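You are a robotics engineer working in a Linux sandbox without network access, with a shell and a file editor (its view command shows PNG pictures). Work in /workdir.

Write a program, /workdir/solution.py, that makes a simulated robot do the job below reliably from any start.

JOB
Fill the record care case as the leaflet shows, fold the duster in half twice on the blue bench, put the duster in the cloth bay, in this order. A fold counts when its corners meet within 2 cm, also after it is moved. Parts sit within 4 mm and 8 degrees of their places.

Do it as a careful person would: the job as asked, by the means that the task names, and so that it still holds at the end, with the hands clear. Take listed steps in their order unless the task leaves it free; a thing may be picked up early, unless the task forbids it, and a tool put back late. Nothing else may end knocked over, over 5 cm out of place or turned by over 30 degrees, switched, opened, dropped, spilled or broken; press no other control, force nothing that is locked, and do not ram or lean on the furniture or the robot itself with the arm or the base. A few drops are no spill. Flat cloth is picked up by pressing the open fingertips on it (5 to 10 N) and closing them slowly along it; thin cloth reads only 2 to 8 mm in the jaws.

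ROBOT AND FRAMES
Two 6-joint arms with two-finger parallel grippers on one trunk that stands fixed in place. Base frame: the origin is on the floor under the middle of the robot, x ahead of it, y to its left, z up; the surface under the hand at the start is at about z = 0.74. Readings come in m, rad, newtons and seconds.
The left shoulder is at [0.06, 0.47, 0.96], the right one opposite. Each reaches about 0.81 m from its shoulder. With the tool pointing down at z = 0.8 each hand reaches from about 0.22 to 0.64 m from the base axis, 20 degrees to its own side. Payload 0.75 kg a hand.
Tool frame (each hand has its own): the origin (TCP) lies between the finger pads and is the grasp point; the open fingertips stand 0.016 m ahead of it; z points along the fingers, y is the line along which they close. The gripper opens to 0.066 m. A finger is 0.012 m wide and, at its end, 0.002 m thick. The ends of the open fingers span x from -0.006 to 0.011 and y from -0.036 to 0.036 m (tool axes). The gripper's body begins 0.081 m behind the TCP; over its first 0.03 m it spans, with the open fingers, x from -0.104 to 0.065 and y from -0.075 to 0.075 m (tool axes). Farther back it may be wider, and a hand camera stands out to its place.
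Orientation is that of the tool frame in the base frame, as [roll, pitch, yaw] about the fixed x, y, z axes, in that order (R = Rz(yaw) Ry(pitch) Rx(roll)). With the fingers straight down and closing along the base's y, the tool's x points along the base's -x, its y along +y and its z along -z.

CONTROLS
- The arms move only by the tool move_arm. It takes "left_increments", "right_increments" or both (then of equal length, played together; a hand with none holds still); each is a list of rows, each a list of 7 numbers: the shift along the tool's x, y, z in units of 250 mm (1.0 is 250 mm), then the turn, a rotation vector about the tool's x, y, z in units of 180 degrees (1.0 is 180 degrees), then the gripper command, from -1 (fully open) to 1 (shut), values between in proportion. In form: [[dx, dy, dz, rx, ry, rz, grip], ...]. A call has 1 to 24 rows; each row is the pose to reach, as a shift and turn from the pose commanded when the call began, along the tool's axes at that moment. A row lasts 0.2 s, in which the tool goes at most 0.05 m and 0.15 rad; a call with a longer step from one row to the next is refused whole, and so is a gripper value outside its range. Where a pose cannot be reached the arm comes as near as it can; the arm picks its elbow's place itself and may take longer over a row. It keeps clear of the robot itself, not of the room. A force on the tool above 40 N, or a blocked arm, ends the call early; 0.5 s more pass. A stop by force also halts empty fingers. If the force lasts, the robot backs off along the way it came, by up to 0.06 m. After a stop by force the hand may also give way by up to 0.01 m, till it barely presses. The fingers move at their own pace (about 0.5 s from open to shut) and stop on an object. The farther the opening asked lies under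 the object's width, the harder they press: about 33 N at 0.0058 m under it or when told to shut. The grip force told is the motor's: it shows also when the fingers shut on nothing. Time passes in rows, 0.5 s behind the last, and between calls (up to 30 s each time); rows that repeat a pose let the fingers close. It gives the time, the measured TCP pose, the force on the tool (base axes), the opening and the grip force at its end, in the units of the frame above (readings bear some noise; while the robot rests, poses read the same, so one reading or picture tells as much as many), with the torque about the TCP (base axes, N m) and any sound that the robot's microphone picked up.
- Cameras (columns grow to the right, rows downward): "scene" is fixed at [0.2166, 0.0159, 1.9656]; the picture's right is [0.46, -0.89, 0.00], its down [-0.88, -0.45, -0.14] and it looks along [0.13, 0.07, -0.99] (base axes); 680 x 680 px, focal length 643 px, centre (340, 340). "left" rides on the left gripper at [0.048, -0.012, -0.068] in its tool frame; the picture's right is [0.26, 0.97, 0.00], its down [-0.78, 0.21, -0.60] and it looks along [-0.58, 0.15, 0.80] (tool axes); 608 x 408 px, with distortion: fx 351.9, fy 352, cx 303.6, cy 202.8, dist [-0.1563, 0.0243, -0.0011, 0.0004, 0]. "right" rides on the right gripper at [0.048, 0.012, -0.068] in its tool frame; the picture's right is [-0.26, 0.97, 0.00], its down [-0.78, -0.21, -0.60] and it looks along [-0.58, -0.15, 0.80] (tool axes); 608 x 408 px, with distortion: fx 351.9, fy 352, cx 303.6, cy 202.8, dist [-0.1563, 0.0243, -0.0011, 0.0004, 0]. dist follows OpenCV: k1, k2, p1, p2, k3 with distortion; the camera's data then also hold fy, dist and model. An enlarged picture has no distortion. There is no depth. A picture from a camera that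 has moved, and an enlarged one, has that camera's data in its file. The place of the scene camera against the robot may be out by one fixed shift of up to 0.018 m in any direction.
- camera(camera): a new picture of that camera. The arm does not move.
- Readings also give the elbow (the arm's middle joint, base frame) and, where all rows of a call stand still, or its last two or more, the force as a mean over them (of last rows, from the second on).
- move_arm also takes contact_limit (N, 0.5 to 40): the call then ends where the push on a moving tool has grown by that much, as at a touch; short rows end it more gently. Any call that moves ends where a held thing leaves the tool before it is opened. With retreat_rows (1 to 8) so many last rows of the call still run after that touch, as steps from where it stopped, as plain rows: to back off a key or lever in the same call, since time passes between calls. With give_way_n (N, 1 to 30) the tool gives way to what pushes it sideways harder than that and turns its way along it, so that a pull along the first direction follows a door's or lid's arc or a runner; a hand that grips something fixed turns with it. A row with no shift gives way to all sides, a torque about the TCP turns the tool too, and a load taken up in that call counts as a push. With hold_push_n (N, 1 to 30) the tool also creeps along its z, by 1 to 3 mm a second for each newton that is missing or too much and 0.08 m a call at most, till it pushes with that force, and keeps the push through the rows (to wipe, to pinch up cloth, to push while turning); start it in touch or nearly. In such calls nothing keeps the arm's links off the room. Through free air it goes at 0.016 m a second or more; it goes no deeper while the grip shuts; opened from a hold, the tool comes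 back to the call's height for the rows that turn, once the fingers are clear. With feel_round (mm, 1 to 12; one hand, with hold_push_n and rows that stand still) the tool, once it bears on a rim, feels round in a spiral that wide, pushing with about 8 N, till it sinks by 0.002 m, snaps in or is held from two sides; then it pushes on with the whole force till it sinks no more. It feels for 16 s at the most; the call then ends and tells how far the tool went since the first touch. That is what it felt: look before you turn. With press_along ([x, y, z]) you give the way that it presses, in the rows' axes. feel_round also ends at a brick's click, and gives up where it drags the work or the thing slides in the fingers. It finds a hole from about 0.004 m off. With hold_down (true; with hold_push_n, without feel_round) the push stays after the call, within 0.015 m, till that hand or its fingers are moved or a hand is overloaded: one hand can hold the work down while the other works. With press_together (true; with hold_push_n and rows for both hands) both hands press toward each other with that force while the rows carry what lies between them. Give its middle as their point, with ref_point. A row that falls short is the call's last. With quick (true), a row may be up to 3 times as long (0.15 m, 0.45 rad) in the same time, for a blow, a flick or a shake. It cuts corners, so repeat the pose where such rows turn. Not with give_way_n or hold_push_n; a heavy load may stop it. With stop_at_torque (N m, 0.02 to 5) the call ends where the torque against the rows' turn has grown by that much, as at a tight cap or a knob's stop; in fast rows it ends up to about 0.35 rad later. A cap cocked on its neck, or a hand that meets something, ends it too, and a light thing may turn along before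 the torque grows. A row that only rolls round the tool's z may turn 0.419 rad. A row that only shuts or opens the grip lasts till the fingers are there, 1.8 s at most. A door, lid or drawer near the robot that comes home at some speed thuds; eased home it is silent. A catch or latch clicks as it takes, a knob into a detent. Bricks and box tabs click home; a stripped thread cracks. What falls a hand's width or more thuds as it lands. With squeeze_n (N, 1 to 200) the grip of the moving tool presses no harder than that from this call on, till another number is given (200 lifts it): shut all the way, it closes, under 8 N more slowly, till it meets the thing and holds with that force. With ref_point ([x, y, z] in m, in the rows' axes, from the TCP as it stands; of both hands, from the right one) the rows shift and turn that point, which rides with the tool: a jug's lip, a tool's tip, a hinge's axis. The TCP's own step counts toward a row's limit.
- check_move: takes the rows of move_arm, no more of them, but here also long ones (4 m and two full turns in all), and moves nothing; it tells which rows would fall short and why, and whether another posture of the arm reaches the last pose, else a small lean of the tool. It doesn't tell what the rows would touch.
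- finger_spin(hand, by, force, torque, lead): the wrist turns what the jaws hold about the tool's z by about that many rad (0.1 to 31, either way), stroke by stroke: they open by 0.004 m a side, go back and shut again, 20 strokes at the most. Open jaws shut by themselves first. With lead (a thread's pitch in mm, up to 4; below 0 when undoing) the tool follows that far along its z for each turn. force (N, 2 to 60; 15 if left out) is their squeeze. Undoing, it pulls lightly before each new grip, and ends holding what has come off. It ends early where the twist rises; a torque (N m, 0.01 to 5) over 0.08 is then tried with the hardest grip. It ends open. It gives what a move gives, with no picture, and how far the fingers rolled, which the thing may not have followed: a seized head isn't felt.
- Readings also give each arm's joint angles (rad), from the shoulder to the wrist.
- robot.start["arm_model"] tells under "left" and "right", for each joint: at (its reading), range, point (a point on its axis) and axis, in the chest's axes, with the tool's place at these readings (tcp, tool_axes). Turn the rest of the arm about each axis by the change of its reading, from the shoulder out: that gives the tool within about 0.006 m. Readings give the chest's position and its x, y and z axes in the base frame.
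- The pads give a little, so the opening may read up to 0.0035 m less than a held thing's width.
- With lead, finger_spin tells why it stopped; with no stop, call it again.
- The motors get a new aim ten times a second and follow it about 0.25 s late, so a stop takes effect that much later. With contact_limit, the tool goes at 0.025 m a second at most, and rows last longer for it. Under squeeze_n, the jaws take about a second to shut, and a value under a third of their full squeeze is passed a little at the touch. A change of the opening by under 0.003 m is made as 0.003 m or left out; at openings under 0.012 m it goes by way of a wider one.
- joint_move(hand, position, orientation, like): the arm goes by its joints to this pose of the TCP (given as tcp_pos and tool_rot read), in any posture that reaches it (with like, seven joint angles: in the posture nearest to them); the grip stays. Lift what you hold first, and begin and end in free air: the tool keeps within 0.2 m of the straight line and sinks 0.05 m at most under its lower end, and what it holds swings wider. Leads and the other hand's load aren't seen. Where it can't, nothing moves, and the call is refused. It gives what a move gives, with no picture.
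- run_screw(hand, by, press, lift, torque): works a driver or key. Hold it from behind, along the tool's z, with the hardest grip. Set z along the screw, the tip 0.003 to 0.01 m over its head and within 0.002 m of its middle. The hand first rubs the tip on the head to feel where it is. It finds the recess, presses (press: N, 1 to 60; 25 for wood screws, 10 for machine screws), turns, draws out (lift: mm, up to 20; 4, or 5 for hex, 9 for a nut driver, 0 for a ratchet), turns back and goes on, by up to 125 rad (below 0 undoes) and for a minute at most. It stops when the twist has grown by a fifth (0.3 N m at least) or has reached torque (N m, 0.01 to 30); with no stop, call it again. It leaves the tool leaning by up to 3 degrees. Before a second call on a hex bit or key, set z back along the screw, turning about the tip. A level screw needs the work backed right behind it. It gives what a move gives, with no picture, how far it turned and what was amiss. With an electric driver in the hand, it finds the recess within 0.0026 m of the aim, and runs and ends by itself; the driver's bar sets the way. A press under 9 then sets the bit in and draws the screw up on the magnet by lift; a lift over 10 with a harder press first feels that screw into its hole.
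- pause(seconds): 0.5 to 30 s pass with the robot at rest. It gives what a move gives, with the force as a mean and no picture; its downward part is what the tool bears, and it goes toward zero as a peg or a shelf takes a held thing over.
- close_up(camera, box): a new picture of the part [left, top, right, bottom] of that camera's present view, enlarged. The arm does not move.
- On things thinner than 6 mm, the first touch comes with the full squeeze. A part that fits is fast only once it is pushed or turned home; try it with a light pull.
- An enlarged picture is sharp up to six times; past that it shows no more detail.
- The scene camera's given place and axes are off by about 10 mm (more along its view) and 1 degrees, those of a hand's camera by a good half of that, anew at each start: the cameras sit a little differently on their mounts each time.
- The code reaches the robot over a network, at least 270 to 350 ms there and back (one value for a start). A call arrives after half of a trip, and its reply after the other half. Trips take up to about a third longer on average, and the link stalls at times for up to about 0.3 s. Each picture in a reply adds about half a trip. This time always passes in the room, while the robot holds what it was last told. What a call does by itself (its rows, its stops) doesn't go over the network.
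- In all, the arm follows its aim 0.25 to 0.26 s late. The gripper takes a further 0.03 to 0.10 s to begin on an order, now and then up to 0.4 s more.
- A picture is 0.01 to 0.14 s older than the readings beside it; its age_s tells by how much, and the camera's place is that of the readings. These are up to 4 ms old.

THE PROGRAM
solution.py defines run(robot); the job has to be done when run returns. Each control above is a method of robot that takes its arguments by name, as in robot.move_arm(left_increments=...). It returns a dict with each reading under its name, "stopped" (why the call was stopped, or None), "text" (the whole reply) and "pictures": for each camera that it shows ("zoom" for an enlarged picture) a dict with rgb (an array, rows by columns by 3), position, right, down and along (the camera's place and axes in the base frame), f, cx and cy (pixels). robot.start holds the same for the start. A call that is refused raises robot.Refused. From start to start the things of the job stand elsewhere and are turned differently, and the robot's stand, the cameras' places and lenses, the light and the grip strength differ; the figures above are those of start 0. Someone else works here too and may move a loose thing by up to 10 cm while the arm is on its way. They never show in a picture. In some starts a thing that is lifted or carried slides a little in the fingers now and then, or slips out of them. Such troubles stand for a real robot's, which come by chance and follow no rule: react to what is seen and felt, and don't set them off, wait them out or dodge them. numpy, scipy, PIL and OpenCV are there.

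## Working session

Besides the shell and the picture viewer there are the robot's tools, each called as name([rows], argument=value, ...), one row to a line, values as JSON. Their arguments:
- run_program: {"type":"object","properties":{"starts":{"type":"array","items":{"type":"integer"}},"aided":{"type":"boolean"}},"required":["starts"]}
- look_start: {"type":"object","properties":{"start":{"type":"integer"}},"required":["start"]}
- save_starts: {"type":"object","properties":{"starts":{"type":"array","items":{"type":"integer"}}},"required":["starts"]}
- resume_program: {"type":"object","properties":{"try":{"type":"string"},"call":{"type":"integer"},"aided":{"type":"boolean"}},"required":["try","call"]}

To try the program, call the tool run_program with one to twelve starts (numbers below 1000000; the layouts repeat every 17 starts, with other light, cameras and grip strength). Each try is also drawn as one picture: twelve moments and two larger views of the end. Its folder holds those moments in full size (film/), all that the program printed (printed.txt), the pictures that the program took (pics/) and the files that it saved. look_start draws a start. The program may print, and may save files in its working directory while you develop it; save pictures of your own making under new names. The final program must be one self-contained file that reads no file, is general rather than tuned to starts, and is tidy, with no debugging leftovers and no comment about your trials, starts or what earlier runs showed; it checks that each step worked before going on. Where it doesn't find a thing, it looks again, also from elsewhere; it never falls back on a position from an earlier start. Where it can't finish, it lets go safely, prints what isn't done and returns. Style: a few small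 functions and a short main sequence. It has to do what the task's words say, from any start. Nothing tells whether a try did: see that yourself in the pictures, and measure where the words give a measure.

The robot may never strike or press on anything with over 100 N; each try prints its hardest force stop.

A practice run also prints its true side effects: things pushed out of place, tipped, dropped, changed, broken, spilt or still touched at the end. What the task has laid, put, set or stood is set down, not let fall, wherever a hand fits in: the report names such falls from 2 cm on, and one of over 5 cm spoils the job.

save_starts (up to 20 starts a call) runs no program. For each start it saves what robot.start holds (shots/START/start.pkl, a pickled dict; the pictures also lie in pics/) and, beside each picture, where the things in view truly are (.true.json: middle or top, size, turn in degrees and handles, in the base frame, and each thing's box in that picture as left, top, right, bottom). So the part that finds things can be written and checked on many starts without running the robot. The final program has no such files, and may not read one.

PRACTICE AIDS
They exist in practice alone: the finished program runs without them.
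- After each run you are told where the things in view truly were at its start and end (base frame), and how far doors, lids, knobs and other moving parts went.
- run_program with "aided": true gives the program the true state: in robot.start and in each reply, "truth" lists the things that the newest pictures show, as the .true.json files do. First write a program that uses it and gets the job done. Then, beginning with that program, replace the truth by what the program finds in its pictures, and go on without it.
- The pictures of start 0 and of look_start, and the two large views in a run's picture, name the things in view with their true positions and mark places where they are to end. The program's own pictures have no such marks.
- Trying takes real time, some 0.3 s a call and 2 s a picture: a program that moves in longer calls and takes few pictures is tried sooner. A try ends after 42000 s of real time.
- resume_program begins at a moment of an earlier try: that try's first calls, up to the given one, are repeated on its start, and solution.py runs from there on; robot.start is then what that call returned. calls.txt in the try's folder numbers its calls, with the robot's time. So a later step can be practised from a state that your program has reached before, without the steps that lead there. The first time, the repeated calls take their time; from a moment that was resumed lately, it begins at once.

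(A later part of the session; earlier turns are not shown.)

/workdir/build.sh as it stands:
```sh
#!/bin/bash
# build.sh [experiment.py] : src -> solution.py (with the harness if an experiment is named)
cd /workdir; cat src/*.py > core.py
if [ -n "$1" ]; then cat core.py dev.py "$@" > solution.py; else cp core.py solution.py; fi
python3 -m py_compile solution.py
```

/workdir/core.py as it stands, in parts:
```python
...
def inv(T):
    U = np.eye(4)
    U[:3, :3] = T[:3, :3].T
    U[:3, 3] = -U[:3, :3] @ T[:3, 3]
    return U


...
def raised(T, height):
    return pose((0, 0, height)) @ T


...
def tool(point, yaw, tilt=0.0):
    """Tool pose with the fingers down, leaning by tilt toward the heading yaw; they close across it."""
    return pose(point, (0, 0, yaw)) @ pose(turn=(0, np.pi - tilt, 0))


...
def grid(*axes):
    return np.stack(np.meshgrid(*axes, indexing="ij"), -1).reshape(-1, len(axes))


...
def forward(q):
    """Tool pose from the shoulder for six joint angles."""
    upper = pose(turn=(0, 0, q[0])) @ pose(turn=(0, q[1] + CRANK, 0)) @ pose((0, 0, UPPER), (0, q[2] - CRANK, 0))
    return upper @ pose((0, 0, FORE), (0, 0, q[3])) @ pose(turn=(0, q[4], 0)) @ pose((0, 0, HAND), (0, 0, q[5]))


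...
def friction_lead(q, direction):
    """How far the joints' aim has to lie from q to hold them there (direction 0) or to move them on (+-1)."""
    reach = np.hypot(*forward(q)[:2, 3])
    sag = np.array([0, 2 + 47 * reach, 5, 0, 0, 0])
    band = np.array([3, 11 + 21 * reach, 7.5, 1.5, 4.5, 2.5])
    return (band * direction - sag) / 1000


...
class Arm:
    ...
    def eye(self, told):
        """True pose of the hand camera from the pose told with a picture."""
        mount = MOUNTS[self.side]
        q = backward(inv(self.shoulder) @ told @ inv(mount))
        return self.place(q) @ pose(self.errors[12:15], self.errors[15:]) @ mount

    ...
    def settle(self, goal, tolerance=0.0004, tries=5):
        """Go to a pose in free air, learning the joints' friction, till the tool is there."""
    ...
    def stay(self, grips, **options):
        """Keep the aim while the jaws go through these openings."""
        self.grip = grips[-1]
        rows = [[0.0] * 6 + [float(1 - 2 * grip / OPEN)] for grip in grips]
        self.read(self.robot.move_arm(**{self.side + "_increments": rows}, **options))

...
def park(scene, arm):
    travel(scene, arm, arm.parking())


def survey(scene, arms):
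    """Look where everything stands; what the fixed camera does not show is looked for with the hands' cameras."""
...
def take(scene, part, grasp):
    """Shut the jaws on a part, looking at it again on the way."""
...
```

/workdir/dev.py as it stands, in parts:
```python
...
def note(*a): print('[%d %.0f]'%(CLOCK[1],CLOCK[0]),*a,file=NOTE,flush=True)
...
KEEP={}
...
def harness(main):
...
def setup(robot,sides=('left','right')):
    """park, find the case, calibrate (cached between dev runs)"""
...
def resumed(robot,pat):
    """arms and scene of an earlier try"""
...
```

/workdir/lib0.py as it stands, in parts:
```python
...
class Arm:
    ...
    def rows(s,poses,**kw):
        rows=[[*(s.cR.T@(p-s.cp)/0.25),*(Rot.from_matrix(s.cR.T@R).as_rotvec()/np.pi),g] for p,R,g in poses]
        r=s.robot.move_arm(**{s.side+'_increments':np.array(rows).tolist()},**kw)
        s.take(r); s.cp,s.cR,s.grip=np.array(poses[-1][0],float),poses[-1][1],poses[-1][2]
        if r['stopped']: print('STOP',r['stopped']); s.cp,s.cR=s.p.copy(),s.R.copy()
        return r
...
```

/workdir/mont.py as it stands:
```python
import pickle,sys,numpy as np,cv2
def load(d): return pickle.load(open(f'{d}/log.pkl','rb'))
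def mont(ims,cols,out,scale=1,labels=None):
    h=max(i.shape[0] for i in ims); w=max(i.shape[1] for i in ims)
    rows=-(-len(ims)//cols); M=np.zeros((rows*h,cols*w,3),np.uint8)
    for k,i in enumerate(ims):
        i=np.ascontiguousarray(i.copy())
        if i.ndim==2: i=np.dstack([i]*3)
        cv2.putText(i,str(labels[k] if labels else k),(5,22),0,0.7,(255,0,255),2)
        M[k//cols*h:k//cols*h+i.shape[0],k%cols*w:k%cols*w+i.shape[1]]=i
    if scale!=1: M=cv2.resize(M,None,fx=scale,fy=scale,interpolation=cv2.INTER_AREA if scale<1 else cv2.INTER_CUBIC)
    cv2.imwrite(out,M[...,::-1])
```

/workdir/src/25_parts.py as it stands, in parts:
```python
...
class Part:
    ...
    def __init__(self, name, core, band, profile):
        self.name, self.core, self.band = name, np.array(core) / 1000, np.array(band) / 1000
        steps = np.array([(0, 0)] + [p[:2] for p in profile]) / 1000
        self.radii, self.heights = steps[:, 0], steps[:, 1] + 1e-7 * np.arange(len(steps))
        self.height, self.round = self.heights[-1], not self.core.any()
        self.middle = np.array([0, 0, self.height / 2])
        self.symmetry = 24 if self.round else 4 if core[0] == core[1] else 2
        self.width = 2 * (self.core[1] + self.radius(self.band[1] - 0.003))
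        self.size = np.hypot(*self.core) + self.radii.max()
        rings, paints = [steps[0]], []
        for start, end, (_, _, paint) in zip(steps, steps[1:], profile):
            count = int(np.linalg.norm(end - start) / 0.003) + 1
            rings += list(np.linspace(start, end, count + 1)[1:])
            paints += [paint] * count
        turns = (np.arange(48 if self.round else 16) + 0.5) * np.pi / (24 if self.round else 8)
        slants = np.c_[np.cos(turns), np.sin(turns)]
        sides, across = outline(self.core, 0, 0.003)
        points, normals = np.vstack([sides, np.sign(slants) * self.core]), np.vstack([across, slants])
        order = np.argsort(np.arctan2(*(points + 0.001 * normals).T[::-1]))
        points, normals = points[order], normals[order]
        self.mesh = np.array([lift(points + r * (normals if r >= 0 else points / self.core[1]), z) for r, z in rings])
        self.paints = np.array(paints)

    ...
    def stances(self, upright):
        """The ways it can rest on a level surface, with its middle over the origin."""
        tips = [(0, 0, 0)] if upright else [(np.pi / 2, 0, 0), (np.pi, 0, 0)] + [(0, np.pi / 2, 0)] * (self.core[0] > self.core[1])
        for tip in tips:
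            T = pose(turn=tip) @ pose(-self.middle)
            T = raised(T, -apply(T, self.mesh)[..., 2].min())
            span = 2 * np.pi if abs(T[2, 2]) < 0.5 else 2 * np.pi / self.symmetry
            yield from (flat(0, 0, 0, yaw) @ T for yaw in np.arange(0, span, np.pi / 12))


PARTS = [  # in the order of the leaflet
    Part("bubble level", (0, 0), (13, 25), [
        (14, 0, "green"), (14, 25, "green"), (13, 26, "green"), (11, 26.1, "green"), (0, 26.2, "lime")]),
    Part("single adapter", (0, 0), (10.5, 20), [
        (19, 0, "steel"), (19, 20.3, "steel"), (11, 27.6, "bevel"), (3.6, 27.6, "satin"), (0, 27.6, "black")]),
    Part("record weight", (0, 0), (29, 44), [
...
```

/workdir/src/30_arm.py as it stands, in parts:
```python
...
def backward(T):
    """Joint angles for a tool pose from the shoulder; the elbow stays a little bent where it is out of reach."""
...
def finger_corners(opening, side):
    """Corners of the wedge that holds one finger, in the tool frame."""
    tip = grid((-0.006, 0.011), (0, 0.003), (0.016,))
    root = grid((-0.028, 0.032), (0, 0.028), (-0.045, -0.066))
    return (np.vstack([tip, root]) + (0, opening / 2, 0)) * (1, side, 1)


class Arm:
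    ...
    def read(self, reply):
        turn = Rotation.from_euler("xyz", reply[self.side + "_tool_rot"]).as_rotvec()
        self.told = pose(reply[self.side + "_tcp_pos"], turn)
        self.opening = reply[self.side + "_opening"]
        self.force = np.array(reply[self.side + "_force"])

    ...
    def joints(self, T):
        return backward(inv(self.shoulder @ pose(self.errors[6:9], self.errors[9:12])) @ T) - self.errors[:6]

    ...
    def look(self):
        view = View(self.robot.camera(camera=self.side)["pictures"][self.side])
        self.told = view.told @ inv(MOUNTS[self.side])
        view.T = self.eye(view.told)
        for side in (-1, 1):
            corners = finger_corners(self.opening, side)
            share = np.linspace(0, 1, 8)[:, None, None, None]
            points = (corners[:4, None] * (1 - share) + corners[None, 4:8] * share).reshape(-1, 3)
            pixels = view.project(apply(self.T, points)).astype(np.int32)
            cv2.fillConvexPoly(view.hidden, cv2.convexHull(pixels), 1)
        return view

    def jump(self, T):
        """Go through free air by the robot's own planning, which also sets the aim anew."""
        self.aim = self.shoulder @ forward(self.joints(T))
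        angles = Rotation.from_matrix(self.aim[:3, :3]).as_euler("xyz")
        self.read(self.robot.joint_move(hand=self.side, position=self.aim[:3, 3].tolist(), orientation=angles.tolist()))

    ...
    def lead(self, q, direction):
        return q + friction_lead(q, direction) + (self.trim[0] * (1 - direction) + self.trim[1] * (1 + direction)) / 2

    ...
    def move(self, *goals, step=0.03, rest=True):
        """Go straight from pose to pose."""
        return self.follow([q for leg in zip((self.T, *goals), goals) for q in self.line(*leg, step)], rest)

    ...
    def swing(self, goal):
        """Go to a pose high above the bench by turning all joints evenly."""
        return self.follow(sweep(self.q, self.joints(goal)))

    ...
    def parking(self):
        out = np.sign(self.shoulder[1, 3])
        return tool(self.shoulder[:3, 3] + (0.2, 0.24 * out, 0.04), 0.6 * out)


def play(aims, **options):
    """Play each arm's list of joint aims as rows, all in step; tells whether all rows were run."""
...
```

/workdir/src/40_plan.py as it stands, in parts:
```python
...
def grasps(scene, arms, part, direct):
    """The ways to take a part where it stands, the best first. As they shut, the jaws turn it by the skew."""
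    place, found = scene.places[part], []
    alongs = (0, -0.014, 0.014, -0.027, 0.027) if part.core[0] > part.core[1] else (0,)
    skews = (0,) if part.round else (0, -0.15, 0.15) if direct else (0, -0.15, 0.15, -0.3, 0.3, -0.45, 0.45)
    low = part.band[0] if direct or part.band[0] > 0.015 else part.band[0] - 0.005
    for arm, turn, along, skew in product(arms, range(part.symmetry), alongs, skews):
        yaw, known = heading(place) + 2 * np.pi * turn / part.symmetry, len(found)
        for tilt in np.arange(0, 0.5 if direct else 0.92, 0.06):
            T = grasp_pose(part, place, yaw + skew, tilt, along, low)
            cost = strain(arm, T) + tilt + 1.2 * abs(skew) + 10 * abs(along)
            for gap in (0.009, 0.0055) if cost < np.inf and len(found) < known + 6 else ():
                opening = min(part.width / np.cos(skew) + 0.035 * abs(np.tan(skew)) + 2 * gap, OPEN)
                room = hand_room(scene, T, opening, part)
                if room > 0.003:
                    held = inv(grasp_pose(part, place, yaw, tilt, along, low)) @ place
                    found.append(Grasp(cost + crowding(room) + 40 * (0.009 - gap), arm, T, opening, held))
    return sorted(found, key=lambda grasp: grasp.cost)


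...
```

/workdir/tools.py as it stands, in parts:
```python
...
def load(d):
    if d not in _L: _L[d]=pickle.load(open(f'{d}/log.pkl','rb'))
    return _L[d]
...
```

```bash
cd /workdir && python3 - <<'E'
s=open('src/25_parts.py').read()
s=s.replace("+ [(0, np.pi / 2, 0)] * (self.core[0] > self.core[1])","+ [(0, np.pi / 2, 0)] * self.long").replace("        self.middle = np","        self.long = core[0] > core[1]\n        self.middle = np")
open('src/25_parts.py','w').write(s)
s=open('src/40_plan.py').read()
s=s.replace("if part.core[0] > part.core[1] else","if part.long else"); open('src/40_plan.py','w').write(s)
s=open('src/30_arm.py').read()
s=s.replace("root = grid((-0.028, 0.032), (0, 0.028), (-0.045, -0.066))","root = grid((-0.031, 0.035), (0, 0.032), (-0.052,))").replace("corners[None, 4:8]","corners[None, 4:]")
open('src/30_arm.py','w').write(s)
E
cat > e14.py <<'E'
def main(robot):
    S,L,R=setup(robot,('right',)); survey(S,[R]); p=PARTS[2]; rows=KEEP['rows']=[]
    def probe(load):
        for r,t in ((0.36,0),(0.45,0),(0.55,0),(0.6,0.25),(0.65,0.45),(0.69,0.7)):
            T=tool(R.shoulder[:3,3]+(r*np.cos(0.3),r*np.sin(0.3),-0.04),0.3+0.4*(t>0.6),t); q=R.joints(T); R.swing(T)
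            for s in (-1,1,-1,1):
                d=np.array([1,1,1,1,1,1])*s*0.012; ok=play({R:[R.lead(q,s*np.ones(6))+k*d for k in (-3,-2,-1,0,1,2,3,4,4,4)]})
                rows.append((load,s,R.q,backward(inv(R.shoulder)@R.aim)-R.q,R.force,ok))
                if not ok: return
    probe(0); park(S,R); R.jump(R.parking())
    g=grasps(S,[R],p,True)[0]; held=take(S,p,g); R.move(raised(R.T,0.17),step=0.012); probe(1)
run=harness(main)
E
./build.sh tr.py e14.py
```

```text
(no output)
```

run_program(starts=[25])

```text
start 25: the program ran to its end; ended at 260 s after 94 calls; force stops 2, the hardest at 40 N; side effects: rk weight is still touched; rk weight does not stay where it was left; picture: runs/024_start25/film.png
truly, at the start (base frame, m): wash bottle middle [0.616, -0.142, 0.788], turned -70.0 degrees; stylus fluid bottle middle [0.6, -0.244, 0.771], turned -57.0 degrees; stylus brush middle [0.507, -0.371, 0.761], turned -93.0 degrees; record weight middle [0.55, -0.088, 0.762], turned -85.0 degrees; single adapter middle [0.551, -0.167, 0.754], turned -82.0 degrees; bubble level middle [0.548, -0.248, 0.753], turned -85.0 degrees; record brush middle [0.567, 0.009, 0.755], turned -91.0 degrees; spare stylus pod middle [0.62, -0.322, 0.756], turned -108.0 degrees; duster middle [0.47, 0.271, 0.742], its own corners [[0.301, 0.39, 0.741], [0.341, 0.115, 0.741], [0.637, 0.146, 0.741], [0.594, 0.438, 0.741]], 98% lying open; blue bench top [0.625, 0.1, 0.74], turned -90.0 degrees; cloth bay top [0.4, -0.071, 0.746], turned -90.0 degrees; record care case middle [0.4, -0.155, 0.755], turned -90.0 degrees
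truly, at the end (base frame, m): wash bottle middle [0.616, -0.142, 0.788], turned -70.0 degrees; stylus fluid bottle middle [0.6, -0.244, 0.771], turned -57.0 degrees; stylus brush middle [0.507, -0.371, 0.761], turned -93.0 degrees; record weight middle [0.747, -0.319, 0.931], turned -66.0 degrees; single adapter middle [0.553, -0.172, 0.754], turned -80.0 degrees; bubble level middle [0.548, -0.248, 0.753], turned -85.0 degrees; record brush middle [0.567, 0.009, 0.755], turned -91.0 degrees; spare stylus pod middle [0.62, -0.322, 0.756], turned -108.0 degrees; duster middle [0.47, 0.271, 0.742], its own corners [[0.301, 0.39, 0.741], [0.341, 0.115, 0.741], [0.637, 0.146, 0.741], [0.594, 0.438, 0.741]], 98% lying open; blue bench top [0.625, 0.1, 0.74], turned -90.0 degrees; cloth bay top [0.361, -0.085, 0.746], turned -91.0 degrees; leaflet middle [0.77, -0.089, 0.873], turned -92.0 degrees; record care case middle [0.36, -0.169, 0.755], turned -91.0 degrees
```

```bash
cd /workdir && d=$(ls -d runs/* | tail -1); cat $d/notes.txt | cut -c1-200; python3 - <<E
from tools import *
R=load('$d')['keep']['rows']
for i in range(0,len(R)-3,4):
    a=R[i:i+4]; lo=np.mean([r[3] for r in a if r[1]<0],0)*1000; hi=np.mean([r[3] for r in a if r[1]>0],0)*1000
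    print(a[0][0],round(np.hypot(*forward(a[0][2])[:2,3]),2),'lo',lo.round(),'hi',hi.round(),'Fz',[r[4][2] for r in a[2:]],'model',(friction_lead(a[0][2],-1)*1000).round()[1:3],(friction_lead(a[0][2],1)*1000).round()[1:3])
E
```

```text
[4 4] case [ 0.4074 -0.138   0.74  ] 0.02007542812439626
[24 66] right [ 0.6086 -0.1209 -0.3964 -1.7352 -1.0871 -0.014 ] [ 8.1555 11.5358  0.9642] [-0.2625  0.2603  1.1061] [-4.8739  0.4373  0.2853] [-0.1431  0.4369 -0.0003]
[25 66] SURVEY [] case [ 407.3 -138. ] 1.1
[61 172]  see_part [ 0.3  0.8 -0.5] m 1.44
[62 174]   move [-0.3 -2.  -0.5] z 73.6 F [-4.4 -3.  -2.6] 
[63 175]   move [-1.1 -0.5 -1. ] z 73.2 F [ 7.7  5.4 -0.8] 
[64 178]   move [1.  0.8 0.8] z 48.0 F [12.2 10.1 -0.7] 
[65 179]   move [0.8 0.1 0.8] z 48.0 F [10.8  9.1 -0.2] 
[66 181]   jaws 0 25.3
[67 184] REPLY move_arm stopped in row 8 (right hand): the arm was blocked; the commanded pose is now the measured one ['stopped in row 8 (right hand): the arm was blocked; the commanded pose is now t
[67 184]   move [  -8.8   -7.8 -147.6] z 69.7 F [5.3 4.1 0. ] SHORT
[68 185] REPLY move_arm stopped in row 3 (right hand): the force on the tool passed its limit at 40 N (the readings are from after the stop); the commanded pose is now the measured one ['stopped in ro
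[94 260] REPLY move_arm stopped in row 10 (right hand): the force on the tool passed its limit at 40 N (the readings are from after the stop); the commanded pose is now the measured one ['stopped in r
[94 260] cpu 4.769661343
0 0.37 lo [ -5. -32. -15.  -0.  -8.  -2.] hi [ 2. -0.  1.  3.  3.  2.] Fz [np.float64(-5.1), np.float64(1.7)] model [-38. -12.] [-1.  2.]
0 0.46 lo [ -4. -39. -14.  -1.  -2.  -5.] hi [ 1. -5. -2.  1.  7.  0.] Fz [np.float64(-2.6), np.float64(2.4)] model [-44. -12.] [-3.  2.]
0 0.55 lo [ -4. -43. -24.  -1.  -1.  -4.] hi [ 2. -3. -8.  2.  8.  1.] Fz [np.float64(-5.6), np.float64(1.4)] model [-51. -12.] [-5.  2.]
0 0.6 lo [ -3. -51. -12.  -3.  -8.  -2.] hi [ 3. -6. -2.  1.  6.  2.] Fz [np.float64(-4.0), np.float64(1.0)] model [-54. -12.] [-7.  2.]
0 0.65 lo [ -4. -52. -17.   0.  -7.  -7.] hi [ 1. -4. -9.  2.  8.  1.] Fz [np.float64(-5.4), np.float64(3.8)] model [-57. -12.] [-8.  2.]
0 0.69 lo [ -2. -51. -17.   1.  -1.   2.] hi [ 2. -5. -8.  4. 11.  5.] Fz [np.float64(-1.4), np.float64(2.2)] model [-60. -12.] [-9.  2.]
1 0.37 lo [ -3. -28. -16. -17.   2.   6.] hi [-1.  6.  7. -6.  5.  7.] Fz [np.float64(-10.4), np.float64(-2.0)] model [-38. -12.] [-1.  2.]
1 0.46 lo [ -3. -43.  -8. -14.  -7.  -2.] hi [-1.  4.  6. -5. 10.  7.] Fz [np.float64(-10.6), np.float64(-1.7)] model [-44. -12.] [-3.  2.]
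1 0.56 lo [ -3. -49.  -9. -13.  -0.   0.] hi [-1. -2. 16. -4.  2.  0.] Fz [np.float64(-9.6), np.float64(-0.8)] model [-51. -12.] [-5.  2.]
1 0.6 lo [ -2. -55.  -2. -14. -14.   3.] hi [-1. -3. 12. -5. -0.  1.] Fz [np.float64(-6.7), np.float64(-3.4)] model [-54. -12.] [-7.  2.]
1 0.65 lo [ -4. -58.  -4. -15. -12.   0.] hi [-1. -4. 13. -5. -1.  0.] Fz [np.float64(-10.2), np.float64(0.6)] model [-57. -12.] [-8.  2.]
```

```bash
cd /workdir && cat > e14.py <<'E'
def main(robot):
    S,L,R=resumed(robot,'024'); T=R.T
    def lag(): return (backward(inv(R.shoulder)@R.aim)-R.q)*1000
    def ramp(j,s,step,n=22,tag=''):
        q0=R.q; base=R.lead(q0,0); play({R:[base]*2}); out=[]; q0=R.q; moved=0
        for k in range(1,n):
            q=base+s*k*step*np.eye(6)[j]; ok=play({R:[q]}); out.append('%.0f:%.0f'%((q-q0)[j]*1000,(R.q-q0)[j]*1000)); moved+=abs(R.q-q0)[j]>0.003
            if moved>3 or not ok: break
        note(tag,j,s,*out[-9:],ok)
    R.stay([0.05]*3); R.move(raised(T,0.04),step=0.01)
    for r in (0.45,0.58):
        R.jump(tool(R.shoulder[:3,3]+(r*np.cos(0.3),r*np.sin(0.3),-0.05),0.3))
        for j,step in ((0,0.0008),(1,0.004),(2,0.002),(4,0.0015)):
            for s in (1,-1): ramp(j,s,step,tag=r)
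    R.swing(raised(T,0.1)); R.move(raised(T,0.003),step=0.01); R.settle(T,0.001,2); R.trim*=0; R.stay([0.03,0,0,0]); T=R.T; q0=R.q
    for k in range(1,22):
        q=R.lead(R.joints(raised(T,0.005*k)),np.array([0,-1,0,0,0,0])); ok=play({R:[q]}); note(k,((R.T-T)[:3,3]*1000).round(),lag().round(),((R.q-q0)*1000).round(),R.force,R.opening)
        if not ok: break
run=harness(main)
E
./build.sh e14.py
```

```text
(no output)
```

resume_program(try="runs/024_start25", call=66)

```text
start 25: the program ran to its end; ended at 181 s after 0 calls; force stops 0; side effects: rk weight is still touched; picture: runs/025_start25/film.png
truly, at the start (base frame, m): wash bottle middle [0.616, -0.142, 0.788], turned -70.0 degrees; stylus fluid bottle middle [0.6, -0.244, 0.771], turned -57.0 degrees; stylus brush middle [0.507, -0.371, 0.761], turned -93.0 degrees; record weight middle [0.55, -0.088, 0.762], turned -85.0 degrees; single adapter middle [0.551, -0.167, 0.754], turned -82.0 degrees; bubble level middle [0.548, -0.248, 0.753], turned -85.0 degrees; record brush middle [0.567, 0.009, 0.755], turned -91.0 degrees; spare stylus pod middle [0.62, -0.322, 0.756], turned -108.0 degrees; duster middle [0.47, 0.271, 0.742], its own corners [[0.301, 0.39, 0.741], [0.341, 0.115, 0.741], [0.637, 0.146, 0.741], [0.594, 0.438, 0.741]], 98% lying open; blue bench top [0.625, 0.1, 0.74], turned -90.0 degrees; cloth bay top [0.4, -0.071, 0.746], turned -90.0 degrees; record care case middle [0.4, -0.155, 0.755], turned -90.0 degrees
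truly, at the end (base frame, m): wash bottle middle [0.616, -0.142, 0.788], turned -70.0 degrees; stylus fluid bottle middle [0.6, -0.244, 0.771], turned -57.0 degrees; stylus brush middle [0.507, -0.371, 0.761], turned -93.0 degrees; record weight middle [0.55, -0.088, 0.762], turned -85.0 degrees; single adapter middle [0.551, -0.167, 0.754], turned -82.0 degrees; bubble level middle [0.548, -0.248, 0.753], turned -85.0 degrees; record brush middle [0.567, 0.009, 0.755], turned -91.0 degrees; spare stylus pod middle [0.62, -0.322, 0.756], turned -108.0 degrees; duster middle [0.47, 0.271, 0.742], its own corners [[0.301, 0.39, 0.741], [0.341, 0.115, 0.741], [0.637, 0.146, 0.741], [0.594, 0.438, 0.741]], 98% lying open; blue bench top [0.625, 0.1, 0.74], turned -90.0 degrees; cloth bay top [0.4, -0.071, 0.746], turned -90.0 degrees; record care case middle [0.4, -0.155, 0.755], turned -90.0 degrees; leaflet middle [0.765, -0.087, 0.873], turned -93.0 degrees
Traceback (most recent call last):
  File "solution.py", line 1122, in run
    try: main(spy)
         ~~~~^^^^^
  File "solution.py", line 1162, in main
    S,L,R=resumed(robot,'024'); T=R.T
          ~~~~~~~^^^^^^^^^^^^^
  File "solution.py", line 1154, in resumed
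    for a in arms: a.errors=KEEP[a.side]=D['keep'][a.side]; a.grip=0 if now[a.side+'_gripper_force']>5 else min(a.opening,OPEN)
                                         ~~~~~~~~~^^^^^^^^
KeyError: 'left'
```

```bash
cd /workdir && cat $(ls -d runs/* | tail -1)/notes.txt | cut -c1-150
```

```text
[0 0] Traceback (most recent call last):
  File "solution.py", line 1122, in run
    try: main(spy)
         ~~~~^^^^^
  File "solution.py", line 1162, in main
    S,L,R=resumed(robot,'024'); T=R.T
          ~~~~~~~^^^^^^^^^^^^^
  File "solution.py", line 1154, in resumed
    for a in arms: a.errors=KEEP[a.side]=D['keep'][a.side]; a.grip=0 if now[a.side+'_gripper_force']>5 else min(a.opening,OPEN)
                                         ~~~~~~~~~^^^^^^^^
KeyError: 'left'

[0 0] cpu 0.0052301319999999984
```

```bash
cd /workdir && sed -i "s/D\['keep'\]\[a.side\]; a.grip/D['keep'].get(a.side,np.zeros(18)); a.grip/" dev.py
./build.sh e14.py
```

```text
(no output)
```

resume_program(try="runs/024_start25", call=66)

```text
start 25: the program ran to its end; ended at 390 s after 189 calls; force stops 0; side effects: rk weight is still touched; picture: runs/026_start25/film.png
truly, at the start (base frame, m): wash bottle middle [0.616, -0.142, 0.788], turned -70.0 degrees; stylus fluid bottle middle [0.6, -0.244, 0.771], turned -57.0 degrees; stylus brush middle [0.507, -0.371, 0.761], turned -93.0 degrees; record weight middle [0.55, -0.088, 0.762], turned -85.0 degrees; single adapter middle [0.551, -0.167, 0.754], turned -82.0 degrees; bubble level middle [0.548, -0.248, 0.753], turned -85.0 degrees; record brush middle [0.567, 0.009, 0.755], turned -91.0 degrees; spare stylus pod middle [0.62, -0.322, 0.756], turned -108.0 degrees; duster middle [0.47, 0.271, 0.742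], its own corners [[0.301, 0.39, 0.741], [0.341, 0.115, 0.741], [0.637, 0.146, 0.741], [0.594, 0.438, 0.741]], 98% lying open; blue bench top [0.625, 0.1, 0.74], turned -90.0 degrees; cloth bay top [0.4, -0.071, 0.746], turned -90.0 degrees; record care case middle [0.4, -0.155, 0.755], turned -90.0 degrees
truly, at the end (base frame, m): wash bottle middle [0.616, -0.142, 0.788], turned -70.0 degrees; stylus fluid bottle middle [0.6, -0.244, 0.771], turned -57.0 degrees; stylus brush middle [0.507, -0.371, 0.761], turned -93.0 degrees; record weight middle [0.548, -0.09, 0.856], turned -86.0 degrees; single adapter middle [0.551, -0.167, 0.754], turned -82.0 degrees; record brush middle [0.567, 0.009, 0.755], turned -91.0 degrees; spare stylus pod middle [0.62, -0.322, 0.756], turned -108.0 degrees; duster middle [0.47, 0.271, 0.742], its own corners [[0.301, 0.39, 0.741], [0.341, 0.115, 0.741], [0.637, 0.146, 0.741], [0.594, 0.438, 0.741]], 98% lying open; blue bench top [0.625, 0.1, 0.74], turned -90.0 degrees; cloth bay top [0.4, -0.071, 0.746], turned -90.0 degrees; leaflet middle [0.765, -0.087, 0.873], turned -93.0 degrees; record care case middle [0.4, -0.155, 0.755], turned -90.0 degrees
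```

```bash
cd /workdir && cat $(ls -d runs/* | tail -1)/notes.txt | cut -c1-150
```

```text
[15 200] 0.45 0 1 3:0 4:0 5:0 5:0 6:2 7:3 8:3 9:5 9:5 True
[26 212] 0.45 0 -1 -2:-0 -2:-0 -3:-2 -4:-3 -5:-3 -6:-5 -6:-5 -7:-6 -8:-6 True
[36 222] 0.45 1 1 -18:-0 -14:0 -10:0 -6:0 -2:2 2:3 6:7 10:10 14:14 True
[46 233] 0.45 1 -1 -26:0 -30:-1 -34:0 -38:-1 -42:-1 -46:-6 -50:-7 -54:-12 -58:-14 True
[55 242] 0.45 2 1 -2:0 0:-0 2:1 4:2 6:3 8:7 10:9 12:8 True
[64 252] 0.45 2 -1 -7:-1 -9:-2 -11:-2 -13:-3 -15:-3 -17:-6 -19:-8 -21:-9 True
[72 260] 0.45 4 1 2:0 4:0 5:0 7:4 8:5 10:5 11:5 True
[80 269] 0.45 4 -1 -2:0 -3:0 -4:1 -6:-4 -8:-4 -9:-4 -10:-4 True
[92 282] 0.58 0 1 2:0 2:0 3:1 4:1 5:3 6:3 6:4 7:5 8:5 True
[104 295] 0.58 0 -1 -3:0 -3:-1 -4:-1 -5:-1 -6:-2 -7:-3 -7:-4 -8:-5 -9:-6 True
[113 304] 0.58 1 1 -24:-1 -20:-3 -16:-2 -12:-2 -8:1 -4:4 -0:18 4:18 True
[124 316] 0.58 1 -1 -37:-1 -41:-1 -45:-0 -49:0 -53:-3 -57:-6 -61:-16 -65:-15 -69:-17 True
[133 326] 0.58 2 1 -1:2 1:1 3:2 5:1 7:13 9:27 11:26 13:28 True
[140 333] 0.58 2 -1 -3:-1 -5:-1 -7:-7 -9:-11 -11:-4 -13:-3 True
[150 344] 0.58 4 1 0:-1 2:-1 3:2 5:2 6:4 8:4 9:1 11:8 12:14 True
[164 358] 0.58 4 -1 -8:1 -9:-1 -11:0 -12:-3 -14:-3 -15:-3 -17:-12 -18:-12 -20:-12 True
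[169 369] 1 [-2. -1. -0.] [ -1. -62.  -8.  -0.   1.  -1.] [ 1. -1.  1.  1.  9.  1.] [ 1.1  1.  -7.2] 0.0255
[170 370] 2 [-4. -2.  0.] [ -0. -68. -11.  -2.  -3.  -1.] [ 0. -2.  1.  2. 23.  0.] [ 0.8  1.1 -9.8] 0.0255
[171 371] 3 [-4. -3.  1.] [ -0. -74. -11.  -3.  -2.   0.] [ 0. -3. -3.  3. 32. -2.] [-0.2  0.1 -9.7] 0.0255
[172 372] 4 [-4. -3.  6.] [  0. -74. -13.  -3.   1.   0.] [ -0. -10.  -4.   3.  40.  -2.] [  4.    3.4 -10.7] 0.0255
[173 373] 5 [-4. -3. 11.] [ -0. -76.  -8.  -1.  -6.  -3.] [  0. -14. -14.   2.  58.   0.] [ -3.   -1.6 -10.6] 0.0255
[174 374] 6 [-4. -3. 16.] [  0. -73. -14.  -2.   3.  -1.] [ -0. -23. -13.   3.  60.  -2.] [  0.1   1.3 -11.9] 0.0255
[175 375] 7 [-4. -3. 20.] [  0. -78.  -7.  -1.  -4.  -2.] [ -0. -24. -25.   2.  78.  -2.] [ -2.   -1.6 -11.4] 0.0255
[176 376] 8 [-4. -3. 26.] [ -1. -73. -15.   0.   0.  -3.] [  0. -34. -24.   2.  85.  -1.] [ -1.1  -0.2 -11.6] 0.0255
[177 378] 9 [-4. -3. 30.] [ -0. -74. -14.   0.   0.  -3.] [  0. -39. -31.   2.  97.  -1.] [ -2.2  -2.9 -11.7] 0.0255
[178 378] 10 [-4. -3. 35.] [ -0. -72. -17.   1.   1.  -7.] [  0. -45. -35.   1. 108.   2.] [ -2.8  -1.  -11.6] 0.0255
[179 380] 11 [-4. -3. 40.] [ -0. -71. -19.   1.   0.  -7.] [  0. -51. -41.   1. 121.   2.] [ -1.6  -1.4 -10.7] 0.0255
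[180 381] 12 [-3. -3. 45.] [  0. -75. -13.  -1.  -1.  -5.] [ -0. -52. -56.   4. 135.  -1.] [ -1.2  -0.8 -10.2] 0.0255
[181 382] 13 [-3. -3. 50.] [  0. -76. -11.   1.  -3.  -6.] [ -0. -54. -67.   2. 151.  -1.] [ -1.7  -0.7 -11.5] 0.0255
[182 383] 14 [-3. -2. 57.] [  0. -71. -12.  -1.  -2.  -3.] [ -0. -62. -76.   4. 163.  -4.] [ 9.7  7.8 -8.5] 0.0255
[183 384] 15 [-3. -3. 61.] [ -0. -69. -23.   1.   7.  -1.] [  0. -68. -76.   2. 168.  -6.] [ -1.1  -1.2 -11.2] 0.0255
[184 385] 16 [-2. -2. 66.] [ -0. -72. -16.   1.   3.  -1.] [ -0. -68. -95.   2. 186.  -8.] [ -1.4  -1.2 -12.5] 0.0255
[185 386] 17 [-3. -2. 71.] [ -0. -69. -22.   1.   7.  -1.] [   0.  -72. -101.    2.  197.   -8.] [ -1.6  -1.1 -10.5] 0.0255
[186 387] 18 [-3. -3. 76.] [ -0. -68. -25.   1.   9.  -3.] [  -0.  -76. -111.    2.  210.   -7.] [ -1.3  -0.7 -11.2] 0.0255
[187 388] 19 [-2. -2. 82.] [ -0. -68. -21.   1.   8.  -4.] [  -0.  -76. -130.    3.  227.   -6.] [ -1.8  -2.7 -10.8] 0.0255
[188 389] 20 [-2. -2. 86.] [ -0. -69. -22.   2.   7.  -5.] [  -0.  -76. -144.    2.  244.   -6.] [ -1.8  -0.8 -10.8] 0.0255
[189 390] 21 [-2. -2. 92.] [  0. -69. -18.   0.   6.  -5.] [  -0.  -76. -165.    4.  261.   -7.] [ -2.7  -1.4 -11. ] 0.0255
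[189 390] cpu 0.425372302
```

```bash
cd /workdir && ls && wc -l src/*.py && cat build.sh
```

```text
__pycache__
build.sh
cache
case0.py
cl.py
core.py
dev.py
e1.py
e10.py
e11.py
e12.py
e13.py
e14.py
e2.py
e3.py
e4.py
e5.py
e6.py
e7.py
e8.py
e9.py
fit1.pkl
fit2.pkl
kin0.py
kin1.py
lib0.py
mont.py
o1.txt
pics
prof.py
runs
shots
show.py
solution.py
src
start0
t1.py
t10.py
t11.py
t12.py
t2.py
t3.py
t4.py
t5.py
t6.py
t7.py
t8.py
t9.py
tools.py
tr.py
v
vis0.py
  103 src/10_geometry.py
  167 src/20_vision.py
  182 src/25_parts.py
  240 src/30_arm.py
  133 src/35_scene.py
  127 src/40_plan.py
  141 src/50_pack.py
 1093 total
#!/bin/bash
# build.sh [experiment.py] : src -> solution.py (with the harness if an experiment is named)
cd /workdir; cat src/*.py > core.py
if [ -n "$1" ]; then cat core.py dev.py "$@" > solution.py; else cp core.py solution.py; fi
python3 -m py_compile solution.py
```

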